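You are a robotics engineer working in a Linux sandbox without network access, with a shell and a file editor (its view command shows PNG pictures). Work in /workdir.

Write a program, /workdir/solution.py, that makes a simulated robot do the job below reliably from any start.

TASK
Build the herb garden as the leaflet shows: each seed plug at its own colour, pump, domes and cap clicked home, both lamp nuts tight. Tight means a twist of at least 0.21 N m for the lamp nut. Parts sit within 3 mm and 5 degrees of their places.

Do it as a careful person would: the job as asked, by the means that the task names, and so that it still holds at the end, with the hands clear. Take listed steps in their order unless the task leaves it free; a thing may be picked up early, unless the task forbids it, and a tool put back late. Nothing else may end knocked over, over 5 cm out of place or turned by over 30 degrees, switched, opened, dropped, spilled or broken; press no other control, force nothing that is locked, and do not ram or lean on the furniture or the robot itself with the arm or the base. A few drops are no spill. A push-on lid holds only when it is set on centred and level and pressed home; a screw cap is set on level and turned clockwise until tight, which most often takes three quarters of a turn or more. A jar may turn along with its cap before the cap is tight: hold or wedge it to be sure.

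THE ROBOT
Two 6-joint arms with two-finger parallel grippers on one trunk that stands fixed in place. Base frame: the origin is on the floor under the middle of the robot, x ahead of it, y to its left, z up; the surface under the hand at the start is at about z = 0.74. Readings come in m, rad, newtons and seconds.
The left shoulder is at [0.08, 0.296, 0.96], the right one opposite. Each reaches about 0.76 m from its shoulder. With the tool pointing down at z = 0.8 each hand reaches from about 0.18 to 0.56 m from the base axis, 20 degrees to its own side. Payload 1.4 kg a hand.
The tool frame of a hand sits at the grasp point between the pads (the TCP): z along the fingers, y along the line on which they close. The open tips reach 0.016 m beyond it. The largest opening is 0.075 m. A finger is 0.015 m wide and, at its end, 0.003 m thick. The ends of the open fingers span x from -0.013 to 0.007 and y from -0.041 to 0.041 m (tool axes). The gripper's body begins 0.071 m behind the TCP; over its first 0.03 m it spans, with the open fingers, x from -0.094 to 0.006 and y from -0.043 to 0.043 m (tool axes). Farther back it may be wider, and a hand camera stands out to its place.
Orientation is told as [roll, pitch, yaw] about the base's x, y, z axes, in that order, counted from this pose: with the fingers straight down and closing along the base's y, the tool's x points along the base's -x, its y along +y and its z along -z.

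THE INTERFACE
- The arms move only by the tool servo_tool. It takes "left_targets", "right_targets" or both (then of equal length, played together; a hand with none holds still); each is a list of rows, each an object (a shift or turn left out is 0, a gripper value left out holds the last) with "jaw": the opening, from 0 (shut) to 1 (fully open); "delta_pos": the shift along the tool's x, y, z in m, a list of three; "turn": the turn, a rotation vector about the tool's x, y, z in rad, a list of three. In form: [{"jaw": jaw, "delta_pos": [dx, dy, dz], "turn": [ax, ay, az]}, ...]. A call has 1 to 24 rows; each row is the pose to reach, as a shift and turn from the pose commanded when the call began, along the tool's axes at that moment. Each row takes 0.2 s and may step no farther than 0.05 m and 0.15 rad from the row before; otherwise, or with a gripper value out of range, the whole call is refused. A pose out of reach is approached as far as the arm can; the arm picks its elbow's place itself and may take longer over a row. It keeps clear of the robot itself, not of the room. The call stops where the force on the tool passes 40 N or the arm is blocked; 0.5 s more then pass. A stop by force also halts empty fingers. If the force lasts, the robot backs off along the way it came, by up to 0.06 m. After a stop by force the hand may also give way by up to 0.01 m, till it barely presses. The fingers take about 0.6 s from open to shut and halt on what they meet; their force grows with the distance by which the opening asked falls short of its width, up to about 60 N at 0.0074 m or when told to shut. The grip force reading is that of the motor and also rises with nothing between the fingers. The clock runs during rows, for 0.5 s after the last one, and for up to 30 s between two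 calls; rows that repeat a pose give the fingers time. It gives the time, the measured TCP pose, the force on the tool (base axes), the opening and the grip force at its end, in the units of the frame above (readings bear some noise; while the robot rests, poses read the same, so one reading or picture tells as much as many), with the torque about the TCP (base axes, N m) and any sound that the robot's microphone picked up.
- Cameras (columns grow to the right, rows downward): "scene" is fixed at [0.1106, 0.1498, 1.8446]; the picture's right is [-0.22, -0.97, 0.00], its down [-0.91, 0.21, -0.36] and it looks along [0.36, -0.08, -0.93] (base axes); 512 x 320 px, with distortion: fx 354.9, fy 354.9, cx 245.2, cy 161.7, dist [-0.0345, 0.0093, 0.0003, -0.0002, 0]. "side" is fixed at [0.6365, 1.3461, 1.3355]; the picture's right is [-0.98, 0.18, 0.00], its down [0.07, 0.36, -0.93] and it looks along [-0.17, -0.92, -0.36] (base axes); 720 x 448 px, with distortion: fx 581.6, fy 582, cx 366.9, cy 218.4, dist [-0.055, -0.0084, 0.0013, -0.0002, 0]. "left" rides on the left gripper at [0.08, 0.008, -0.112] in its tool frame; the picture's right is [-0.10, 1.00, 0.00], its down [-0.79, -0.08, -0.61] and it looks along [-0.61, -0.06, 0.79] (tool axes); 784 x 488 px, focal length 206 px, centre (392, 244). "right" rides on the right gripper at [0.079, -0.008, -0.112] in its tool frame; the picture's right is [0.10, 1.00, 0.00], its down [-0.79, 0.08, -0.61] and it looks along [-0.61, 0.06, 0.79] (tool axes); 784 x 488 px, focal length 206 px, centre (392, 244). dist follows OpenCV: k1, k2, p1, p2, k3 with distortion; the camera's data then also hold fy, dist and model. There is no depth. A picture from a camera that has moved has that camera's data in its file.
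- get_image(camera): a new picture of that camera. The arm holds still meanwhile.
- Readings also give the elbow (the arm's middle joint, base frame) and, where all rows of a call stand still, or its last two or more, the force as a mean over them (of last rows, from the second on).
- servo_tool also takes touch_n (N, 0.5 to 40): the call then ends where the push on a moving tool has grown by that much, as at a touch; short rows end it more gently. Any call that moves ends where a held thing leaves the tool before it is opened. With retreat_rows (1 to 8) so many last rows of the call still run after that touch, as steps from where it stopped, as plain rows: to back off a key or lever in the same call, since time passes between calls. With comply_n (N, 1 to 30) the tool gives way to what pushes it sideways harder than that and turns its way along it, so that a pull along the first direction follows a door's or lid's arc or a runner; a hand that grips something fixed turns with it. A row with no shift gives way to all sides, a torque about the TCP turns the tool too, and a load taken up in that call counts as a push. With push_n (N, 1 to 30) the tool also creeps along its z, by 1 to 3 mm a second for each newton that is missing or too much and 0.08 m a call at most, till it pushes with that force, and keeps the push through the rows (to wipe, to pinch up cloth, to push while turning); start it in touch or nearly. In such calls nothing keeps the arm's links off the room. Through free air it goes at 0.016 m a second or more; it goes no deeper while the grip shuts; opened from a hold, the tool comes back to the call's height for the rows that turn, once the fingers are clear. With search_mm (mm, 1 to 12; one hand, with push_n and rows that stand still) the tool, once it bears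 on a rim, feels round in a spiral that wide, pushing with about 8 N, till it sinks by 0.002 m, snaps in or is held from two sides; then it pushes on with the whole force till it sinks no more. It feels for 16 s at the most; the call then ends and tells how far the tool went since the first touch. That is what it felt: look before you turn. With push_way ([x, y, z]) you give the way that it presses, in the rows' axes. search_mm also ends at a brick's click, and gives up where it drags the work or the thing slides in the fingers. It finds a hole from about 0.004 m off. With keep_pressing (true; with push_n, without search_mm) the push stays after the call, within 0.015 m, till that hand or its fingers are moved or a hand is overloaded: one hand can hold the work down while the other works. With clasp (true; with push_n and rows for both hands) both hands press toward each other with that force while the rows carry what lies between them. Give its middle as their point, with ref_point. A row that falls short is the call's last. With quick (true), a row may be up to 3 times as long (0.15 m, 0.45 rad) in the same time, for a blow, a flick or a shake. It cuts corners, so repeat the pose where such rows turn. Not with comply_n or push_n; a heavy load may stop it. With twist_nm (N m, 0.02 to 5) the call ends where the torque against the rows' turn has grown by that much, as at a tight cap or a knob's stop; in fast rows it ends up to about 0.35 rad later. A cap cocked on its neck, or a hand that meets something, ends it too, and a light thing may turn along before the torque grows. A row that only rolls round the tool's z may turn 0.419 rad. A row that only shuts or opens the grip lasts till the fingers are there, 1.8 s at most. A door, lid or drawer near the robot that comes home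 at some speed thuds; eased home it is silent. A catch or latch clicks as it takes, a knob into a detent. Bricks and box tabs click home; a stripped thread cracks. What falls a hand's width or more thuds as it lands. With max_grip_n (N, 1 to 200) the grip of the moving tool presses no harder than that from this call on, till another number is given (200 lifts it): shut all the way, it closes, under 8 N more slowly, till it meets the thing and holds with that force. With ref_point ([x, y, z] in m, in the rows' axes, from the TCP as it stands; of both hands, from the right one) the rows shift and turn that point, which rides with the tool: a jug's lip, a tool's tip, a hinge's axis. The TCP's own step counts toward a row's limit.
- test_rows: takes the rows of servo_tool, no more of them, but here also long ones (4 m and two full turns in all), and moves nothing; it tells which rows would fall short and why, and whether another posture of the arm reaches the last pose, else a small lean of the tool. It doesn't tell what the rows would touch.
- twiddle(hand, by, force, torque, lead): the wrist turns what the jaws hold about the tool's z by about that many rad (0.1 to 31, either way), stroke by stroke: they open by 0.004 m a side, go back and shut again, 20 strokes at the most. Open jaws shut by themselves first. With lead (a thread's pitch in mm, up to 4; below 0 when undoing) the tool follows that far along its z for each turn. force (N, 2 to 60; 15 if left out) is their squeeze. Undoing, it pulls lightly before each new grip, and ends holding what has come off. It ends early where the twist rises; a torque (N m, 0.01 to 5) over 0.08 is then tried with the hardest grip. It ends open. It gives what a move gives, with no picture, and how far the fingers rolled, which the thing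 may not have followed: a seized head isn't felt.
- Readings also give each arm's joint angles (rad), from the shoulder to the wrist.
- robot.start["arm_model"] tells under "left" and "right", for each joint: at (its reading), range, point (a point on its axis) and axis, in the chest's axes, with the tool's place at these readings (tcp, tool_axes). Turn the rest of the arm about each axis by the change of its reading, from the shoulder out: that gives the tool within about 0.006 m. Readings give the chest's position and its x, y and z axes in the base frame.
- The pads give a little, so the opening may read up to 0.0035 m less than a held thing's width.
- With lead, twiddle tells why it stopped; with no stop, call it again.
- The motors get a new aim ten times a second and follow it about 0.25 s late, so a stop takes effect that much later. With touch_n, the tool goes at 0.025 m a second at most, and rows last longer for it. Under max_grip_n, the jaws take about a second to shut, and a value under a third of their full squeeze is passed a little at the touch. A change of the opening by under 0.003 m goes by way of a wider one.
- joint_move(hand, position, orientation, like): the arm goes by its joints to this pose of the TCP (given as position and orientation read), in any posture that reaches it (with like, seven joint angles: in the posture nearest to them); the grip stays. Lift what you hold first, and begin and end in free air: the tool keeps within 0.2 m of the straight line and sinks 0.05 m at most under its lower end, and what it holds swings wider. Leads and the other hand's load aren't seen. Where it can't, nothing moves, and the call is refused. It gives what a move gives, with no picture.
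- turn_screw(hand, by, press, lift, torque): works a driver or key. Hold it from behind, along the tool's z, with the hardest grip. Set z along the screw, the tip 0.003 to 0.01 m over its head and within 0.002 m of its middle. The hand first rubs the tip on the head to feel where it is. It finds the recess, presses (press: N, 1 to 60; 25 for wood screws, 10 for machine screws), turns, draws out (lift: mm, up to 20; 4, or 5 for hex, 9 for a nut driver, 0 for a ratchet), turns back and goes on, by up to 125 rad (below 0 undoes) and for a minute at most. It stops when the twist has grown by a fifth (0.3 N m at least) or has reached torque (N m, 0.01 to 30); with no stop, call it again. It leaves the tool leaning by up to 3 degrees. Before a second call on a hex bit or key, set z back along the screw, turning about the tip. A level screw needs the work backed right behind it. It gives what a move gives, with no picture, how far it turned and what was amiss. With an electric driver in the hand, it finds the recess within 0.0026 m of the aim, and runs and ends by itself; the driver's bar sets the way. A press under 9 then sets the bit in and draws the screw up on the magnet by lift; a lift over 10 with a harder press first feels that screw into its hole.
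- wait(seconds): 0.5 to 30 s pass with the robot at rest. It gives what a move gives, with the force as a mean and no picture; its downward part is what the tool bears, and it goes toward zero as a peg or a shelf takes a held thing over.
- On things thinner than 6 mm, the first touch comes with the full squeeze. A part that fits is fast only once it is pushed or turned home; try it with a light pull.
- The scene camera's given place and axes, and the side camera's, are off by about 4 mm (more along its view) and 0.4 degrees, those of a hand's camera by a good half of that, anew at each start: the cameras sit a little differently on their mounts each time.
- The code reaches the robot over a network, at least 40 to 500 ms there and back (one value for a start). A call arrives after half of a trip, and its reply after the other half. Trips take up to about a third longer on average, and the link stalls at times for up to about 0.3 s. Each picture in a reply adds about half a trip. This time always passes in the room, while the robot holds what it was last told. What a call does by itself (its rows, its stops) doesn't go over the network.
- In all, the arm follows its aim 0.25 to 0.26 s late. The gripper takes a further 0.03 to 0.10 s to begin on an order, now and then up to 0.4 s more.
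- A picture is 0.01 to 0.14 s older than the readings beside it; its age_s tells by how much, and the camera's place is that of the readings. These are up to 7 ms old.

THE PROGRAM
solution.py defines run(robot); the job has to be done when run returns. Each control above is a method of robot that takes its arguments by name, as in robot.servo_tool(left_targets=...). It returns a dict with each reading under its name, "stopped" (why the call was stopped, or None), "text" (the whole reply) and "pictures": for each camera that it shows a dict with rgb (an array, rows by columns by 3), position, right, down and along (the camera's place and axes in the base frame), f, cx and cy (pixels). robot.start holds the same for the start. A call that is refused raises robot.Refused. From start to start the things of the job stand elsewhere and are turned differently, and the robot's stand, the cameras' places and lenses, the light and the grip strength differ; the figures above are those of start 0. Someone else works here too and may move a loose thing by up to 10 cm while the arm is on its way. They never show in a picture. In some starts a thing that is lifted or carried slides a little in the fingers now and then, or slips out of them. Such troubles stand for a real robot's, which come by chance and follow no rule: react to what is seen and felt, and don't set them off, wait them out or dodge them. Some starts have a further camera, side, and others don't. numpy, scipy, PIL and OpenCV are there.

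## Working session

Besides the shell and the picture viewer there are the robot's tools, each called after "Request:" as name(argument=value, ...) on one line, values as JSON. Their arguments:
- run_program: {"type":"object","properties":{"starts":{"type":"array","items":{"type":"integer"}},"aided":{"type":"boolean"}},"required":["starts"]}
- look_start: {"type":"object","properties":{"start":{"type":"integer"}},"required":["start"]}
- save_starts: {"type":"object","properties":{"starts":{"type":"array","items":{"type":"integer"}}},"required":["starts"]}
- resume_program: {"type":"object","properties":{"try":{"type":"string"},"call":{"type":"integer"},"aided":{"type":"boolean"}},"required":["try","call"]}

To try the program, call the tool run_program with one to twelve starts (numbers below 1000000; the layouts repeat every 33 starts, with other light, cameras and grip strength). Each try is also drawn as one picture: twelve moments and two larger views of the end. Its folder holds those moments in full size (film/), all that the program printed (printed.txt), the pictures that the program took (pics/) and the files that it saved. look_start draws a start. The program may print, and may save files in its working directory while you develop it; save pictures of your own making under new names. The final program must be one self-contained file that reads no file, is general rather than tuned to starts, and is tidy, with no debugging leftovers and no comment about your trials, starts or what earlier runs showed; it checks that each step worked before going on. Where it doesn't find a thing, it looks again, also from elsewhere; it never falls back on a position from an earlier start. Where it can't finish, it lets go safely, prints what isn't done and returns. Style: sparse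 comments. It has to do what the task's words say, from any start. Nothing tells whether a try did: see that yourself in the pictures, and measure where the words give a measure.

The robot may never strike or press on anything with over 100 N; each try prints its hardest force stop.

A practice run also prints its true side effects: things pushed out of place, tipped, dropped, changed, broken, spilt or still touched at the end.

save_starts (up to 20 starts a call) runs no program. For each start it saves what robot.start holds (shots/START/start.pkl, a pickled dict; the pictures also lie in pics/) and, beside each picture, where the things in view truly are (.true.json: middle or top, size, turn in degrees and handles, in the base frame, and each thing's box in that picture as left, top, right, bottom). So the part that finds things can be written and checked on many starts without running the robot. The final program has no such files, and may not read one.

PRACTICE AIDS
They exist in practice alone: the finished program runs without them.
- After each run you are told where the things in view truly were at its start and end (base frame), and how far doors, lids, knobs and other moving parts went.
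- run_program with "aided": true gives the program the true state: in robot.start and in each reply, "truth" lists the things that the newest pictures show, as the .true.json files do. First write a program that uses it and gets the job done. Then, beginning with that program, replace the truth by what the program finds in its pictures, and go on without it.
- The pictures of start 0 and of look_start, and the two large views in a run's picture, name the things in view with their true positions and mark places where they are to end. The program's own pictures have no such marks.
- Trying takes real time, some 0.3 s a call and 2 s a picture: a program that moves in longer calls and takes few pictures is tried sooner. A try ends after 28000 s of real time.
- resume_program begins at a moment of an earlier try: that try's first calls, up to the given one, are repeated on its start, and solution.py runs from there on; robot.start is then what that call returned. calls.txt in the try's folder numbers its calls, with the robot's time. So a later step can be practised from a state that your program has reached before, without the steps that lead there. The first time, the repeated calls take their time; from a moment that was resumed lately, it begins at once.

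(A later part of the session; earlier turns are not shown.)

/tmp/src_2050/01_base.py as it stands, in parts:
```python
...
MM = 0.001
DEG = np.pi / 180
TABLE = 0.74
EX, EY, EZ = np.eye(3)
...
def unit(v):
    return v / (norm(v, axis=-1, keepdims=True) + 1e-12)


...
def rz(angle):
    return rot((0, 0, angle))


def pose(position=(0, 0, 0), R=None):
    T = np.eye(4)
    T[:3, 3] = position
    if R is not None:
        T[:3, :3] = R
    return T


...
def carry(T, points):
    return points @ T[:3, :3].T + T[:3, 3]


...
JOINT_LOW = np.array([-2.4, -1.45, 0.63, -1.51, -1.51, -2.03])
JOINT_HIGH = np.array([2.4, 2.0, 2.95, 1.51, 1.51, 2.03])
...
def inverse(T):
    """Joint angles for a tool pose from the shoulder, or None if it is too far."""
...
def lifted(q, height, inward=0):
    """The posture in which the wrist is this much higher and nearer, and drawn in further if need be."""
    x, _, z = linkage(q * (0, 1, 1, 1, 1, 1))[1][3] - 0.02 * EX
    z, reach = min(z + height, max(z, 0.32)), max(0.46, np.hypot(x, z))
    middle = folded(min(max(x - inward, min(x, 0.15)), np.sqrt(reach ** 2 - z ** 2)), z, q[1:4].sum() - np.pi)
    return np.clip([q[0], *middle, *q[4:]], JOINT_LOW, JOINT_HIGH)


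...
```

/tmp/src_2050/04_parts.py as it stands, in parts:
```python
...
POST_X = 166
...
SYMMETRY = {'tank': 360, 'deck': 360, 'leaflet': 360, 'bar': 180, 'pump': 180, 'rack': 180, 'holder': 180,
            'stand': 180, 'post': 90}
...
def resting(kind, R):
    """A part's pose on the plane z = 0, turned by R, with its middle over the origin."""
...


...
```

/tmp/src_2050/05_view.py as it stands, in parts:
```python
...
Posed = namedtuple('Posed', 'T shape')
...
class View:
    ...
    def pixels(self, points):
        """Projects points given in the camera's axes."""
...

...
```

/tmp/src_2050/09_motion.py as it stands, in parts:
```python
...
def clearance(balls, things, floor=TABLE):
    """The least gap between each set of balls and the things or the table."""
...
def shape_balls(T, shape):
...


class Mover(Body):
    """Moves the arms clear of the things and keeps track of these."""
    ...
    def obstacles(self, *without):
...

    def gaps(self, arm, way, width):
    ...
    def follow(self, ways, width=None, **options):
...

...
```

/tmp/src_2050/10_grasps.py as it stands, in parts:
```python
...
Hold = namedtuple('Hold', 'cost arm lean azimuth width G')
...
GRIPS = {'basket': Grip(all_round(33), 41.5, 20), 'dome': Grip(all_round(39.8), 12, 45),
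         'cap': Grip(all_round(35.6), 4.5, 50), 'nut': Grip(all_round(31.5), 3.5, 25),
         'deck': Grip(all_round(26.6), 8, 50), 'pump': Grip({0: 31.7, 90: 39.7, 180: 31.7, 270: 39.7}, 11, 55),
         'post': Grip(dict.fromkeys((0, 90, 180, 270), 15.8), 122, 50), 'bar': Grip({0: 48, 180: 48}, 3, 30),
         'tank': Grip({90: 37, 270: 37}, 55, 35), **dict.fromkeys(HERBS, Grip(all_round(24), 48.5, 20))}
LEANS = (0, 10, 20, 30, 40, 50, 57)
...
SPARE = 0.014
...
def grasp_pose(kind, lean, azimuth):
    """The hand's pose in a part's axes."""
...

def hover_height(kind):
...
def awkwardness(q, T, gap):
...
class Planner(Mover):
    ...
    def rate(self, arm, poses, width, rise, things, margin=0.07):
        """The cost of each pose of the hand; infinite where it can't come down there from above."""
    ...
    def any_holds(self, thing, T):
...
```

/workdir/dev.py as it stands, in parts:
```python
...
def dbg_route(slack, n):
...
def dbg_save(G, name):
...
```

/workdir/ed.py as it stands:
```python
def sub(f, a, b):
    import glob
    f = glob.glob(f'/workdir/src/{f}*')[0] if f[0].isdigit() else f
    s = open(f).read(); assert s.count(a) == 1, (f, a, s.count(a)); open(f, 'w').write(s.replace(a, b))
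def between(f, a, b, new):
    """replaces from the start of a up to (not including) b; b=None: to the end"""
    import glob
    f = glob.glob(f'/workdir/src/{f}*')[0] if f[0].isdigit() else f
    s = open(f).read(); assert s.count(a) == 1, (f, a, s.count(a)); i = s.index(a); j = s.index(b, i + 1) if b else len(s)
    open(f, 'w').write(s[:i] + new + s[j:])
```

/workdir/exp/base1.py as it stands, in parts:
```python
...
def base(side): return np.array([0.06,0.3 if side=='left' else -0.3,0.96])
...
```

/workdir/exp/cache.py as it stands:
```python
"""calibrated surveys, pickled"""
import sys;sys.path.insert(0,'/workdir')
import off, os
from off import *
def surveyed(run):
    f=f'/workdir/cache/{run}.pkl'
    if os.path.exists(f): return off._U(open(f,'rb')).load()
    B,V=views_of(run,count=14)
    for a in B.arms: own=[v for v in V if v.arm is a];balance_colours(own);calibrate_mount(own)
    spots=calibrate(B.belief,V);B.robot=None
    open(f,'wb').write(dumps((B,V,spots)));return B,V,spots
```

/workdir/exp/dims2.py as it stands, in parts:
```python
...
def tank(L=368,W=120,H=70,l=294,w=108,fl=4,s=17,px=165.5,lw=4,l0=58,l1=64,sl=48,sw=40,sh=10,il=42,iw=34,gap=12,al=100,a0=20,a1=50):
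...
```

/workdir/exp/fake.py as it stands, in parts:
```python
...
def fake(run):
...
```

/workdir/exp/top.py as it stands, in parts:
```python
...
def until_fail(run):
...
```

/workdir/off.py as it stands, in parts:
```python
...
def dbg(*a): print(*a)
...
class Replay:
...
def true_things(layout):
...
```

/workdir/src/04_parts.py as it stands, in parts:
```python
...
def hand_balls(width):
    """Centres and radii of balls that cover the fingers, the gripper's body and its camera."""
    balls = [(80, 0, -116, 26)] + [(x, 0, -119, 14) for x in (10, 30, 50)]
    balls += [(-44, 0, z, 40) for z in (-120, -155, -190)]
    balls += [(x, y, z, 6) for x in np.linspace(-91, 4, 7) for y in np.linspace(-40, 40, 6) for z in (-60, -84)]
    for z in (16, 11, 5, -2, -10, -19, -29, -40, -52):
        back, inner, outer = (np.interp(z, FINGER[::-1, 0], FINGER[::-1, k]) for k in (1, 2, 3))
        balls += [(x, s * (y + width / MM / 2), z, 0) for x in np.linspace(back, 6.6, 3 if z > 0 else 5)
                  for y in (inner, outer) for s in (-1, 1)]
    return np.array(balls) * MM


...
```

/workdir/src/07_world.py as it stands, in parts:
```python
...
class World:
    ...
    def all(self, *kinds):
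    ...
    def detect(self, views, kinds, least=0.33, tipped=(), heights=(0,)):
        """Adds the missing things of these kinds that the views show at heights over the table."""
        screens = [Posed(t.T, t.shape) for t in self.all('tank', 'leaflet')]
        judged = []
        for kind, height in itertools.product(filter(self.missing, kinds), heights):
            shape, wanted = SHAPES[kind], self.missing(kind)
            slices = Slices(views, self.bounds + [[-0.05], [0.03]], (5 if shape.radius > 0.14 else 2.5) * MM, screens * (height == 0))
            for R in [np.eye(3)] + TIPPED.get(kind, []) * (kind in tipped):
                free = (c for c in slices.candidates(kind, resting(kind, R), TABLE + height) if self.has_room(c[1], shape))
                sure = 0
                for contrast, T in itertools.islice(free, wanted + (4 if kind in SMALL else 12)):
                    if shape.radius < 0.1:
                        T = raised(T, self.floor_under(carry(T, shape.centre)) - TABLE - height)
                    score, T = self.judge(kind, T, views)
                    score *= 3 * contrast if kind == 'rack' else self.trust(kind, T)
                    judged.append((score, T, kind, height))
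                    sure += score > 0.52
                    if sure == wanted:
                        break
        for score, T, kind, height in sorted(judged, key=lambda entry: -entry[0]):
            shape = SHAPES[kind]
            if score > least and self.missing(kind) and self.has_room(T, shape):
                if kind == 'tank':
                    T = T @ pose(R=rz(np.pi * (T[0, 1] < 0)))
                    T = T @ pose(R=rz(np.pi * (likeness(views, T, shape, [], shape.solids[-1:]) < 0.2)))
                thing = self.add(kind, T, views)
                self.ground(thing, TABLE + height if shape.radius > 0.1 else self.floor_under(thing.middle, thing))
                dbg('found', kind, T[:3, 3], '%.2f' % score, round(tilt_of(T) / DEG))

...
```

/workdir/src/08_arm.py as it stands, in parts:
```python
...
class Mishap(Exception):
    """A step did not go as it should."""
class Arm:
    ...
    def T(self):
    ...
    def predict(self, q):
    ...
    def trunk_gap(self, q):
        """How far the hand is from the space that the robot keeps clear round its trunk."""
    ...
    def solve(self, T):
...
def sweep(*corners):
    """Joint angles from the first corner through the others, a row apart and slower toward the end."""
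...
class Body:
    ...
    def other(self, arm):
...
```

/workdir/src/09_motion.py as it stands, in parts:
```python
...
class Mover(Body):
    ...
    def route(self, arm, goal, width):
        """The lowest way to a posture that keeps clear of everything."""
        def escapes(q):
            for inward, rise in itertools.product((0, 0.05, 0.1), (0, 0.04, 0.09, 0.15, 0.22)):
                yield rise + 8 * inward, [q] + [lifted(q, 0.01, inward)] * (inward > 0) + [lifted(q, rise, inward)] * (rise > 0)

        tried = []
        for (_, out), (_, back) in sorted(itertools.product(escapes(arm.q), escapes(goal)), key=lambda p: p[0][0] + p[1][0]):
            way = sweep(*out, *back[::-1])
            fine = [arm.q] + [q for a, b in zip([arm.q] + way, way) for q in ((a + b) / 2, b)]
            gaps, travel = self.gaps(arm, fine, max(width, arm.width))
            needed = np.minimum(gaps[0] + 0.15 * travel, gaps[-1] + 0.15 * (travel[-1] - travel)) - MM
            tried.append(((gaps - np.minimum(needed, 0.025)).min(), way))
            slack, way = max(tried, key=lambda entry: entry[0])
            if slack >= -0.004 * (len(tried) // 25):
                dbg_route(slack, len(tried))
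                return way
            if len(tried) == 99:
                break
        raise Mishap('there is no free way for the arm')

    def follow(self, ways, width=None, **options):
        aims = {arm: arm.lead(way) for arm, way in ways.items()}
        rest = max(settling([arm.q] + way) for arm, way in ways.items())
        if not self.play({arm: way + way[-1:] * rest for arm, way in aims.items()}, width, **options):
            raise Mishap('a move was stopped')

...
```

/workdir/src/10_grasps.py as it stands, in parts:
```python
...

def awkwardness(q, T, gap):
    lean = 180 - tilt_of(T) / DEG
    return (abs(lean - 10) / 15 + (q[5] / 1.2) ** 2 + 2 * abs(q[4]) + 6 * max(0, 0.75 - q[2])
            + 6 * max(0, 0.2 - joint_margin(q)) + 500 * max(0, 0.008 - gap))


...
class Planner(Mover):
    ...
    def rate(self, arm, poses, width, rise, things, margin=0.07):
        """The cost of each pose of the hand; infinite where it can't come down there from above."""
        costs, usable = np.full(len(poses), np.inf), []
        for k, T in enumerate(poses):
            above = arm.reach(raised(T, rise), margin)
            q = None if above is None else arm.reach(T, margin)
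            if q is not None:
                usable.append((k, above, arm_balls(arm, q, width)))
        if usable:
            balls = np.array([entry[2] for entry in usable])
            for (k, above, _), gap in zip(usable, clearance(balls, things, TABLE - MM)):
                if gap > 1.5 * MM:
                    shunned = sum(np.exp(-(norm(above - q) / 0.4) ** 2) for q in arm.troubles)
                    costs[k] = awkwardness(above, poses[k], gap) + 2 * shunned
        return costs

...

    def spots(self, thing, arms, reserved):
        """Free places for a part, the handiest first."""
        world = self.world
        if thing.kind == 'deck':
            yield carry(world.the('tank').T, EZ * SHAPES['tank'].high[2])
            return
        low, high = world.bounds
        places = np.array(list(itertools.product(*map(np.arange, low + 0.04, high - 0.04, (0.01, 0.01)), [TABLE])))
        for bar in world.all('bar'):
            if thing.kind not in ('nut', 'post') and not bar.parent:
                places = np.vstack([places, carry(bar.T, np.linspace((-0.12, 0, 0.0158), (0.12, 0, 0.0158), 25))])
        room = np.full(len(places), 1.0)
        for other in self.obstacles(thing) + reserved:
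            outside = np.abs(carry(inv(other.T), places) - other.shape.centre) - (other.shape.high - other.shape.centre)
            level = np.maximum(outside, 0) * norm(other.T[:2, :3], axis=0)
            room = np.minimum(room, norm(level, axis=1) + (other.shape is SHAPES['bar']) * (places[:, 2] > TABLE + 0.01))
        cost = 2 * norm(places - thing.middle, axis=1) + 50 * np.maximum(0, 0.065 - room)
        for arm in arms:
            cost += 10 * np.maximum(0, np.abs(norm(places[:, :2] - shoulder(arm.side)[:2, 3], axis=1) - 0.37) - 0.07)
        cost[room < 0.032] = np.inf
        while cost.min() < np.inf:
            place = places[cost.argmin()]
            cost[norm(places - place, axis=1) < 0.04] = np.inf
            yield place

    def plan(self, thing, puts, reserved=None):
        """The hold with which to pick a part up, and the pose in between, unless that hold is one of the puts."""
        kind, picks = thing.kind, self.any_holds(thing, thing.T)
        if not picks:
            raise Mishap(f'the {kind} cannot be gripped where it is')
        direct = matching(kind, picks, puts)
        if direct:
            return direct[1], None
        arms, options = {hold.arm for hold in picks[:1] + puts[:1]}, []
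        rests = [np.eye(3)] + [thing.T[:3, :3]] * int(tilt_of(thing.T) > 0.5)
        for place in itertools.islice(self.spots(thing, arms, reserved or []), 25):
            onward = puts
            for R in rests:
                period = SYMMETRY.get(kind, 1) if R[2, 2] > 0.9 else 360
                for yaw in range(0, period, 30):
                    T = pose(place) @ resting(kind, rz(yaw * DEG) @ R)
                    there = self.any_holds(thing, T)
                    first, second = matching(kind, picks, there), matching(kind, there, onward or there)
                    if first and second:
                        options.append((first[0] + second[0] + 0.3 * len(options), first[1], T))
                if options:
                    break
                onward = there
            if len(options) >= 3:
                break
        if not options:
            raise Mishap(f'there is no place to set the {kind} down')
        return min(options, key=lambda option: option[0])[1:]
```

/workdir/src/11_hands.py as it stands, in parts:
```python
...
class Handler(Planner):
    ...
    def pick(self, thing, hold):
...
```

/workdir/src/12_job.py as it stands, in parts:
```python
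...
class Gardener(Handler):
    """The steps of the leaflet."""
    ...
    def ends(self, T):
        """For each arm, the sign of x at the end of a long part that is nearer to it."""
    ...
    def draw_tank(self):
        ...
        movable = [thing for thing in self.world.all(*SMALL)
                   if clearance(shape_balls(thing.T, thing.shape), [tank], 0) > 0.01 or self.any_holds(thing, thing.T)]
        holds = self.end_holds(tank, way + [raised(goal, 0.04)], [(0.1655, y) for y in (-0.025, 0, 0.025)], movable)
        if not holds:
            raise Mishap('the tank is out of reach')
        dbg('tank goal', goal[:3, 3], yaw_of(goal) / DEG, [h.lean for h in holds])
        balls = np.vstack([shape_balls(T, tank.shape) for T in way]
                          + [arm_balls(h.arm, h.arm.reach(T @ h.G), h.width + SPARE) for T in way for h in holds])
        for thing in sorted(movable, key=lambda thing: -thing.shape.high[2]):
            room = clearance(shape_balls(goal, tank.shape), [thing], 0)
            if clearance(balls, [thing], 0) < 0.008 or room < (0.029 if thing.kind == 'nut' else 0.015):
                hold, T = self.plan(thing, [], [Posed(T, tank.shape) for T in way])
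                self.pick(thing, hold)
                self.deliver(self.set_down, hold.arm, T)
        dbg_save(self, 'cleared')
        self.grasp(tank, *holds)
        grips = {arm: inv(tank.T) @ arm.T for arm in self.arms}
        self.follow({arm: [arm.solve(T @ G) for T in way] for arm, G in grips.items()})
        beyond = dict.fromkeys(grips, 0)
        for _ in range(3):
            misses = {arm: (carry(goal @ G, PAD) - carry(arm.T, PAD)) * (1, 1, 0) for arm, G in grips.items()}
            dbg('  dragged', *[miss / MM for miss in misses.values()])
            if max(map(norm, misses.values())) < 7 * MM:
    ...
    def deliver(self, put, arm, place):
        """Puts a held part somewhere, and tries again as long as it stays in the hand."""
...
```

View /workdir/v/a.png

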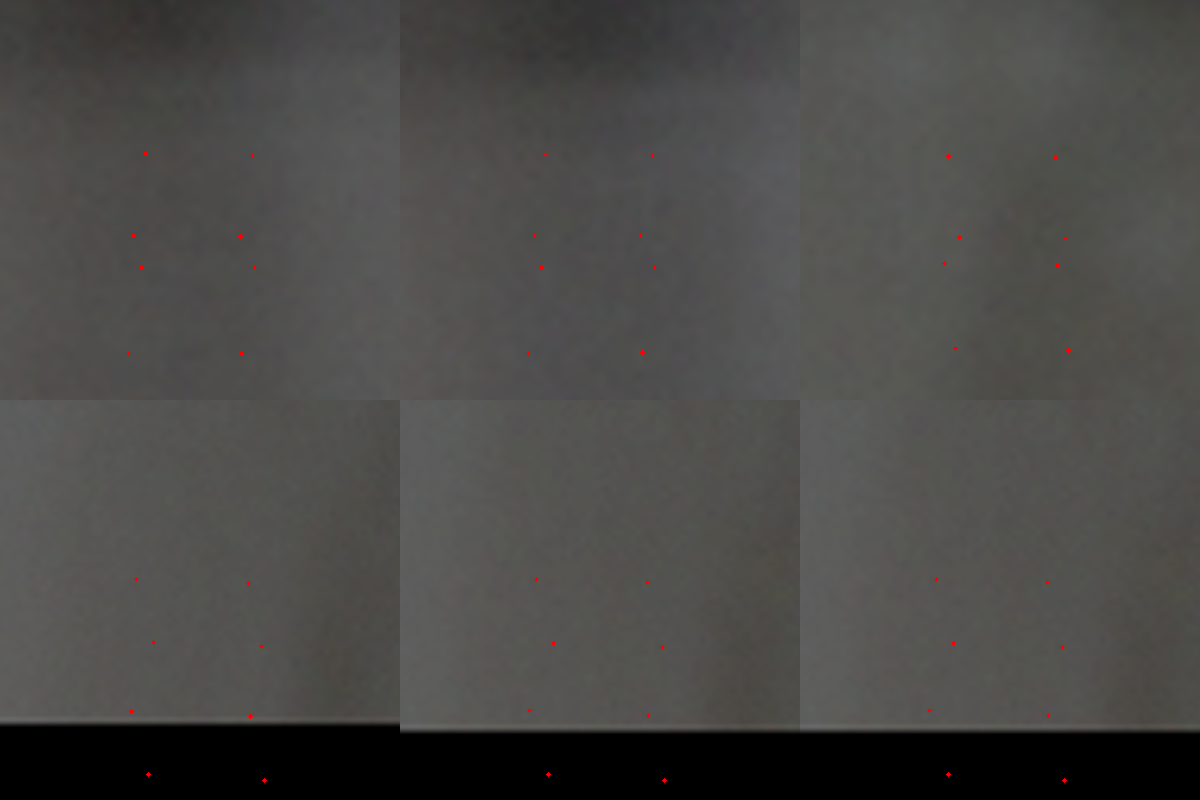

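```bash
cd /workdir && cat > /tmp/t5.py <<'E'
import sys;sys.path[:0]=['/workdir','/workdir/exp']
import off
from off import *
from cache import surveyed
ims=[]
for run in ('026_start152','024_start113'):
  B,V,spots=surveyed(run)
  for v in V:
    C=inv(v.T)@v.hands[1][0].T@B.other(v.arm).camera.local;p=C[:3,3];uv=v.pixels(p)
    if p[2]>0.03 and (np.abs(uv-v.middle)<v.middle-25).all():
      r=v.focal*0.045/p[2];s=150/r;M=np.array([[s,0,150-s*uv[0]],[0,s,150-s*uv[1]]])
      im=cv2.warpAffine((255*(v.rgb[...,::-1]/255.)**.55).astype(np.uint8),M,(300,300),flags=cv2.INTER_CUBIC)
      for x in v.pixels(carry(C,np.array(list(itertools.product((-11,11),(-11,11),(-20,-2))))*MM)): cv2.circle(im,tuple(int(k) for k in M@np.r_[x,1]),2,(0,0,255),-1)
      ims.append(im)
cv2.imwrite('v/a.png',np.hstack(ims[:3]))
E
timeout 100 python /tmp/t5.py
```

```text
(no output)
```

View /workdir/v/a.png

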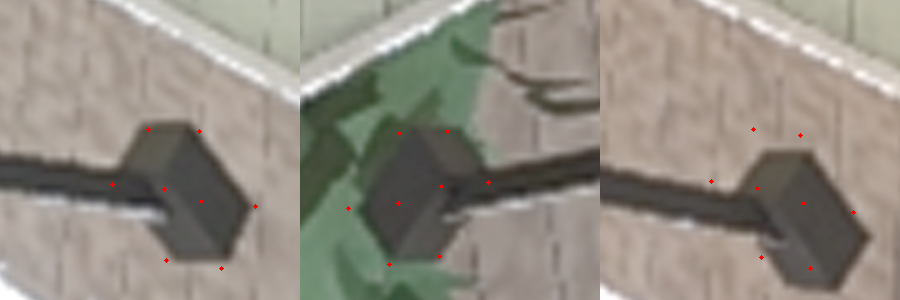

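```bash
cd /workdir && sed -n 102,170p src/01_base.py; cat > /tmp/t6.py <<'E'
import sys;sys.path[:0]=['/workdir','/workdir/exp']
from fake import *
G=fake('025_start127');a=G.right;d=max(G.world.all('dome'),key=lambda t:t.T[0,3]);print(a.model.base.T[:3,3],a.model.offset.value,a.model.sag.value)
print([ (k,t['centre']) for k,T,t in true_things(127) if k in('dome','rack')],[t.T[:2,3] for t in G.world.all('dome')])
u=unit((d.T-a.model.base.T)[:3,3]*(1,1,0));az=np.arctan2(u[1],u[0])/DEG
for lean in (50,54,57,61,65,70,75,80,85):
    out=[]
    for lim in (0.70,0.55,0.4):
        for r in np.arange(0.78,0.6,-0.001):
            T=pose(a.model.base.T[:3,3]*(1,1,0)+u*r+EZ*0.749)@grasp_pose('dome',lean,az);q=inverse(inv(a.model.base.T)@T)
            if q is not None and q[2]-a.model.offset.value[2]>lim: out.append(r);break
    print(lean,np.array(out),q)
print(Replay('025_start127').start['arm_model']['right'])
E
timeout 100 python /tmp/t6.py | cut -c1-900
```

```text
# ---------------------------------------------------------------- kinematics

SIDES = {'left': 1, 'right': -1}
UPPER_ARM, FOREARM, WRIST = 0.264, np.array([0.245, 0, 0.06]), 0.074
STRAIGHT = np.arctan2(FOREARM[2], FOREARM[0])
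TCP = np.array([0.044, 0, 0.1663])
JOINT_LOW = np.array([-2.4, -1.45, 0.63, -1.51, -1.51, -2.03])
JOINT_HIGH = np.array([2.4, 2.0, 2.95, 1.51, 1.51, 2.03])


def shoulder(side):
    return pose((0.06, 0.3 * SIDES[side], 0.96))


def linkage(q):
    """Tool pose, joint points and joint axes, all from the shoulder."""
    A = rz(q[0])
    P = A @ ry(q[1] + q[2] + q[3] - np.pi)
    R = P @ rx(q[4]) @ rz(q[5]) @ DOWN
    points = np.cumsum([np.zeros(3), 0.02 * A[:, 0], A @ ry(q[1])[:, 2] * UPPER_ARM,
                        A @ ry(q[1] + q[2] - np.pi / 2) @ FOREARM, -WRIST * P[:, 2], np.zeros(3)], axis=0)
    axes = np.array([EZ, A[:, 1], A[:, 1], A[:, 1], P[:, 0], -R[:, 2]])
    return pose(points[5] + R @ TCP, R), points, axes


def forward(q):
    return linkage(q)[0]


def levers(q, point=(0, 0, 0)):
    """How each joint shifts and turns a point that rides with the tool."""
    T, points, axes = linkage(q)
    return np.c_[cross(axes, carry(T, np.array(point)) - points), axes].T


def folded(x, z, pitch):
    """The three parallel joints for a wrist this far out and up and a pitch of the hand, or None."""
    fore = np.hypot(FOREARM[0], FOREARM[2])
    c = (x * x + z * z - UPPER_ARM ** 2 - fore ** 2) / (2 * UPPER_ARM * fore)
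    if abs(c) > 1:
        return None
    bend = np.arccos(c)
    lift = np.arctan2(x, z) - np.arctan2(fore * np.sin(bend), UPPER_ARM + fore * c)
    elbow = bend + STRAIGHT
    return lift, elbow, pitch + np.pi - lift - elbow


def inverse(T):
    """Joint angles for a tool pose from the shoulder, or None if it is too far."""
    w = T[:3, 3] - T[:3, :3] @ TCP
    azimuth = np.arctan2(w[1], w[0])
    M = rz(-azimuth) @ T[:3, :3] @ DOWN
    pitch = np.arctan2(M[0, 2], M[2, 2])
    middle = folded(np.hypot(w[0], w[1]) - 0.02 + WRIST * np.sin(pitch), w[2] + WRIST * np.cos(pitch), pitch)
    return middle and np.array([azimuth, *middle, -np.arcsin(M[1, 2]), np.arctan2(M[1, 0], M[1, 1])])


def lifted(q, height, inward=0):
    """The posture in which the wrist is this much higher and nearer, and drawn in further if need be."""
    x, _, z = linkage(q * (0, 1, 1, 1, 1, 1))[1][3] - 0.02 * EX
    z, reach = min(z + height, max(z, 0.32)), max(0.46, np.hypot(x, z))
    middle = folded(min(max(x - inward, min(x, 0.15)), np.sqrt(reach ** 2 - z ** 2)), z, q[1:4].sum() - np.pi)
    return np.clip([q[0], *middle, *q[4:]], JOINT_LOW, JOINT_HIGH)


def joint_margin(q):
    return -1.0 if q is None else min((q - JOINT_LOW).min(), (JOINT_HIGH - q).min())
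[ 0.0615 -0.2997  0.9595] [ 0.0006  0.0143 -0.0126 -0.0341  0.0254 -0.0459] [ 0.0007  0.0009 -0.0005  0.0023  0.0001  0.    ]
[('dome', [0.37, -0.307, 0.758]), ('dome', [0.468, -0.232, 0.758])] [array([ 0.4811, -0.226 ]), array([ 0.3836, -0.3016]), array([ 0.7895, -0.1483]), array([ 0.5817, -0.2516])]
50 [0.686 0.693 0.697] [ 0.2056  1.4867  0.4312  0.3692  0.0024 -0.0034]
54 [0.699 0.706 0.711] [ 0.2057  1.5281  0.394   0.2953  0.0022 -0.0036]
57 [0.708 0.715 0.72 ] [ 0.2057  1.5438  0.3998  0.2214  0.0019 -0.0037]
61 [0.719 0.726 0.731] [ 0.2058  1.5692  0.4018  0.1243  0.0016 -0.0039]
65 [0.729 0.736 0.74 ] [ 0.2058  1.5833  0.4303  0.0118  0.0013 -0.004 ]
70 [0.739 0.746 0.75 ] [ 0.2059  1.6218  0.4275 -0.1111  0.0008 -0.0041]
75 [0.746 0.753 0.758] [ 0.206   1.6744  0.3998 -0.2233  0.0004 -0.0042]
80 [0.751 0.758 0.762] [ 0.2061  1.7024  0.4275 -0.3663 -0.0001 -0.0042]
85 [0.752 0.76  0.764] [ 0.2062  1.7509  0.4161 -0.4907 -0.0006 -0.0042]
{'at': [-0.42638, 0.11537, 0.0, 1.58249, 1.44548, 1.58214, -0.41609], 'range': [[-2.58309, 3.01942], [-1.53589, 2.05949], [0.0, 0.0], [0.03491, 3.05433], [-1.53589, 1.53589], [0.03491, 3.10669], [-2.05949, 2.05949]], 'point': [[0.06, -0.3, -0.0409], [0.0782, -0.3082, 0.0], [0.0782, -0.3082, 0.0], [0.1059, -0.3208, 0.2622], [0.3341, -0.4245, 0.2907], [0.3699, -0.4408, 0.2167], [0.3337, -0.4248, 0.1814]], 'axis': [[0.0, 0.0, 1.0], [0.4136, 0.9105, 0.0], [0.0, 0.0, 0.0], [0.4136, 0.9105, 0.0], [0.4136, 0.9105, 0.0], [-0.9105, 0.4136, 0.0017], [-0.0062, -0.0096, -0.9999]], 'slides': [False, False, False, False, False, False, False], 'tcp': [0.2889, -0.4256, 0.0507], 'tool_axes': [[-0.9999, 0.0103, 0.0061], [0.0102, 0.9999, -0.0097], [-0.0062, -0.0096, -0.9999]]}
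```

```bash
cd /workdir && python - <<'E'
from ed import *
sub('01',"JOINT_LOW = np.array([-2.4, -1.45, 0.63,","JOINT_LOW = np.array([-2.4, -1.45, 0.44,")
sub('01',"""    return -1.0 if q is None else min((q - JOINT_LOW).min(), (JOINT_HIGH - q).min())""",'''    """The room that the joints have left; the last of the elbow's stretch counts for little."""
    if q is None:
        return -1.0
    return min((q - JOINT_LOW).min(), (JOINT_HIGH - q).min(), max(q[2] - 0.63, (q[2] - JOINT_LOW[2]) / 20))''')
sub('04',"balls = [(80, 0, -116, 26)] + [(x, 0, -119, 14) for x in (10, 30, 50)]","balls = [(86.5, y, -120.7, 14.5) for y in (-11, 11)] + [(x, 0, -120, 11) for x in (10, 28, 46, 64)]")
sub('07',"""        for kind, height in itertools.product(filter(self.missing, kinds), heights):
""","""        for kind, height in itertools.product(filter(self.missing, kinds), heights):
            if height and kind not in self.lost:
                continue
""")
sub('10','''        if not picks:
            raise Mishap(f'the {kind} cannot be gripped where it is')
''','''        if not picks:
            return self.stretch(thing, reserved or [])
''')
sub('10','''    def plan(self''','''    def stretch(self, thing, reserved):
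        """A hold, high up and with the very fingertips, on a part that is all but out of reach, and a nearer pose."""
        kind, things, holds = thing.kind, self.obstacles(thing), []
        widths, tips, _ = GRIPS[kind]
        widths = widths if kind in SYMMETRY else dict.fromkeys(range(0, 360, 5), widths[0])
        higher = np.clip(thing.shape.high[2] - (tips + 10.5) * MM, 0, 0.011)
        for arm, (azimuth, width), short in itertools.product(self.arms, widths.items(), (0, 4, 8, 12)):
            shift, leans = pose(EZ * higher - rz(azimuth * DEG)[:, 0] * short * MM), (44, 48, 52, 55, 58, 60, 62, 70)
            grips = [shift @ grasp_pose(kind, lean, azimuth) for lean in leans]
            costs = self.rate(arm, [thing.T @ G for G in grips], width * MM + SPARE, hover_height(kind), things, 0.002)
            holds += [Hold(cost + 0.015 * short ** 2, arm, lean, azimuth, width * MM, G)
                      for cost, lean, G in zip(costs, leans, grips) if cost < np.inf]
        for hold in sorted(holds, key=lambda hold: hold.cost)[:1]:
            for place in itertools.islice(self.spots(thing, [hold.arm], reserved, 0.5), 25):
                poses = [pose(place) @ resting(kind, rz(yaw * DEG) @ thing.T[:3, :3]) for yaw in range(-60, 61, 10)]
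                costs = self.rate(hold.arm, [T @ hold.G for T in poses], hold.width + SPARE, 0.03, things)
                if costs.min() < np.inf and self.any_holds(thing, poses[costs.argmin()]):
                    dbg('stretch', hold.G[:3, 3], hold.arm.solve(thing.T @ hold.G))
                    return hold, poses[costs.argmin()]
        raise Mishap(f'the {kind} cannot be gripped where it is')

    def plan(self''')
sub('10',"def spots(self, thing, arms, reserved):","def spots(self, thing, arms, reserved, handy=0.37):")
sub('10',"axis=1) - 0.37) - 0.07)","axis=1) - handy) - 0.07)")
E
cat > /tmp/t7.py <<'E'
import sys;sys.path[:0]=['/workdir','/workdir/exp']
import off
from top import *
r0=Mover.route
def route(s,arm,goal,width):
    try: return r0(s,arm,goal,width)
    except Mishap:
        print(arm.side,'from',arm.T[:3,3],arm.q,'to',arm.predict(goal)[:3,3],goal)
        for h,i in ((0.09,0),(0.22,0),(.22,.1)):
            way=sweep(arm.q,lifted(arm.q,h),lifted(goal,h,i),lifted(goal,0.01,i),goal);g,t=s.gaps(arm,way,max(width,arm.width));print(h,(g*1000).round().astype(int).tolist());print('   trunk',[round(arm.trunk_gap(q)*1000) for q in way])
        raise
Mover.route=route;Gardener.deliver=lambda s,put,a,p:put(a,p)
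for run in sys.argv[1:]: until_fail(run)
E
timeout 300 python /tmp/t7.py 025_start127 024_start115 013_start3 025_start126
```

```text
right from [ 0.3296 -0.4233  1.1002] [-0.45  0.    1.35  1.45  0.    0.  ] to [ 0.5788 -0.2524  0.8029] [0.0856 0.954  1.1375 0.7477 0.0366 0.2105]
0.09 [30, 30, 30, 30, 30, 30, 30, 30, 30, 30, 5, 6, 12, 7, 5, 9, 9, 9, 9]
   trunk [63, 84, 107, 129, 150, 172, 192, 192, 174, 190, 205, 218, 229, 239, 247, 253, 254, 255, 255]
0.22 [30, 30, 30, 30, 30, 30, 30, 30, 30, 30, 30, 29, 18, 6, 4, 9, 9, 9, 9]
   trunk [63, 82, 101, 121, 140, 159, 176, 191, 206, 194, 191, 207, 222, 235, 245, 253, 254, 255, 255]
0.22 [30, 30, 30, 30, 30, 30, 30, 30, 30, 30, 30, 30, 27, 17, 13, 15, 10, 6, 2, 7, 9, 9]
   trunk [63, 82, 101, 121, 140, 159, 176, 191, 206, 190, 168, 172, 172, 170, 164, 155, 184, 210, 234, 248, 253, 255]
025_start127 there is no free way for the arm
```

```bash
cd /workdir && python - <<'E'
from ed import *
sub('10',"""            for (k, above, _), gap in zip(usable, clearance(balls, things, TABLE - MM)):
""","""            body = np.hstack([balls[:, balls[0, :, 3] > 0] + (0, 0, height, 0) for height in (0.02, 0.06)])
            for (k, above, _), gap, room in zip(usable, clearance(balls, things, TABLE - MM), clearance(body, things, 0)):
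""")
sub('10',"awkwardness(above, poses[k], gap) + 2","awkwardness(above, poses[k], gap, room) + 2")
sub('10',"def awkwardness(q, T, gap):","def awkwardness(q, T, gap, room):")
sub('10',"+ 500 * max(0, 0.008 - gap))","+ 500 * max(0, 0.008 - gap) + 150 * max(0, 0.02 - room))")
between('09',"            tried.append(((gaps","    def follow(",'''            tried.append(((gaps - np.minimum(needed, 0.025)).min(), gaps.min() - min(gaps[0], gaps[-1], 0.008), way))
            slack, _, way = max(tried, key=lambda entry: entry[0])
            if slack >= -0.004 * (len(tried) // 25):
                dbg_route(slack, len(tried))
                return way
            if len(tried) == 74:
                break
        slack, loss, way = max(tried, key=lambda entry: entry[0] + entry[1])
        dbg_route(slack, 99)
        if loss < -4 * MM:
            raise Mishap('there is no free way for the arm')
        return way

''')
# nuts are parked for the hand that will need them
sub('10','''    def plan(self, thing, puts, reserved=None):
        """The hold with which to pick a part up, and the pose in between, unless that hold is one of the puts."""''','''    def plan(self, thing, puts, reserved=None):
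        """The hold with which to pick a part up, and where to set it down unless it can go straight to a put."""''')
sub('10',"        if direct:\n","        if direct and not reserved:\n")
between('12',"        for thing in sorted(movable","        dbg_save(self, 'cleared')",'''        nuts = dict(zip(sorted(self.world.all('nut'), key=lambda nut: -nut.T[1, 3]), self.ends(goal).items()))
        for thing in sorted(movable, key=lambda thing: -thing.shape.high[2]):
            room = clearance(shape_balls(goal, tank.shape), [thing], 0)
            if clearance(balls, [thing], 0) < 0.008 or room < (0.029 if thing in nuts else 0.015):
                puts = []
                if thing in nuts:
                    arm, end = nuts[thing]
                    puts = self.holds(thing, goal @ pose((end * POST_X * MM, 0, 0.21)), LEANS[:4], [arm])
                hold, T = self.plan(thing, puts, [Posed(T, tank.shape) for T in way])
                self.pick(thing, hold)
                self.deliver(self.set_down, hold.arm, T)
''')
E
cat > dry.sh <<'E'
#!/bin/bash
cat ${1:-exp/layouts.txt} | xargs -P2 -n3 timeout 400 python exp/fake.py 2>&1 | sed -E 's/basket/bk/g; s/basil|thyme|dill|chive/pl/g; s/dome/do/g; s/0[0-9][0-9]_start//; s/ T-?[0-5]\b//g' > /tmp/fake.txt
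grep -A1 -E "MISHAP|Error" /tmp/fake.txt | cut -c1-300
awk '/ sim /{n=0;t="";for(i=1;i<=NF;i++){if($i=="v")n++;if($i~/^T/)t=t" "$(i-1)$i;if($i~/:[lr](4[48]|5[258]|6[02])$/)t=t" "$i};printf "%s c%s v%d%s; ",$1,$5,n,t}' /tmp/fake.txt
E
chmod +x dry.sh; time ./dry.sh
```

```text
MISHAP the bar cannot be lifted over the posts ['build:375', 'build:367', 'mount_bar:170']
10 sim 767 cpu 16 [ 0.47 -0.  ] [10, 10] pl:r10 v pump:l20 v cap:r10 v nut:r10 v nut:l10 v pump:l20 deck:l20 bk:l10 bk:l57 bk:l30 bk:l40 pl:l10 pl:r30 pl:r57 pl:r10 do:r10 v do:l10 do:r10 v do:l10 do:r10 T-6 do:r30 v do:r10 cap:r20 post:r57 v post:l20 post:r20
--
MISHAP there is no free way for the arm ['build:375', 'build:367', 'fit:319', 'pick:107', 'grasp:16', 'grasp:80', 'go:132', 'route:114']
111 sim 745 cpu 14 [ 0.41 -0.04] [10, 10] pl:r10 v pump:r10 v cap:l10 v nut:r10 v nut:l10 v pump:r10 deck:l10 bk:l10 bk:l10 bk:l30 bk:l30 pl:l10 pl:r10 pl:r30 pl:r10 do:r20 do:r10 do:r10 do:r40 v do:r10 cap:l10 post:r10 v post:l20 post:r20 [10, -10] nut:l10 T-35
--
MISHAP a pose is out of reach ['build:375', 'build:367', 'fit:321', 'deliver:291', 'insert:300', 'thread:234', 'watch:217', 'solve:80']
114 sim 726 cpu 17 [0.49 0.1 ] [10, 30] pl:r10 v pl:r30 v cap:l10 v nut:l20 v nut:r20 v pump:l10 deck:l10 bk:l50 bk:l10 bk:l20 bk:l20 pl:l50 pl:r50 pl:r57 pl:r20 do:r50 v do:l10 do:r10 v do:l10 do:r10 v do:l10 do:r20 cap:l10 post:r10 v post:l40
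--
MISHAP the do cannot be gripped where it is ['build:375', 'build:367', 'fit:317', 'plan:134', 'stretch:128']
127 sim 547 cpu 12 [0.48 0.07] [10, 20] pump:l10 v cap:l10 v nut:r20 v nut:l10 v pump:l10 deck:l10 bk:l30 bk:l10 bk:l20 bk:l30 pl:r50 pl:r40 pl:r30 pl:r20 do:r10 v do:l10 do:r20 T-7 v do:l10 do:r20
10 c16 v9 do:r10T-6; 4 c14 v6; 0 c20 v10; 1 c16 v8; 21 c17 v7; 3 c19 v10; 72 c15 v8; 106 c17 v9 nut:l20T-6; 108 c15 v7 do:r20T-7; 8 c20 v9; 35 c17 v9; 71 c16 v6 deck:l10T-6 10]T-7; 110 c17 v6; 111 c14 v7 nut:l10T-35; 112 c20 v9; 113 c17 v9; 114 c17 v9; 115 c19 v7; 116 c18 v9 vT-7; 117 c19 v8 vT-7 T-7T-7; 118 c17 v6 deck:l10T-6; 119 c16 v7; 121 c22 v10; 122 c16 v8 do:r20T-6; 123 c18 v10 do:r10T-8; 124 c18 v8; 125 c22 v9 post:l40T-11; 126 c23 v10 nut:l20T-9 T-9T-9; 127 c12 v6 do:r20T-7; 128 c15 v6 vT-7; 178 c19 v9; 129 c15 v6; 130 c19 v7 deck:l10T-6; 131 c14 v8; 
real	5m17.143s
user	9m50.848s
sys	0m1.604s
```

```bash
cd /workdir && ls && wc -l src/*.py
```

```text
build.py
cache
dev.py
devpickle.py
dry.sh
ed.py
ent.py
exp
geo.py
hist.py
jt.py
lg.sh
mis.sh
mont.py
off.py
p_.py
pics
q_.py
runs
see.py
shots
solution.py
src
start0
steps.py
tk.py
tr.py
v
   173 src/01_base.py
   176 src/02_belief.py
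   124 src/03_solids.py
    99 src/04_parts.py
   200 src/05_view.py
    89 src/06_calib.py
   332 src/07_world.py
   195 src/08_arm.py
   181 src/09_motion.py
   157 src/10_grasps.py
   325 src/11_hands.py
   391 src/12_job.py
  2442 total
```

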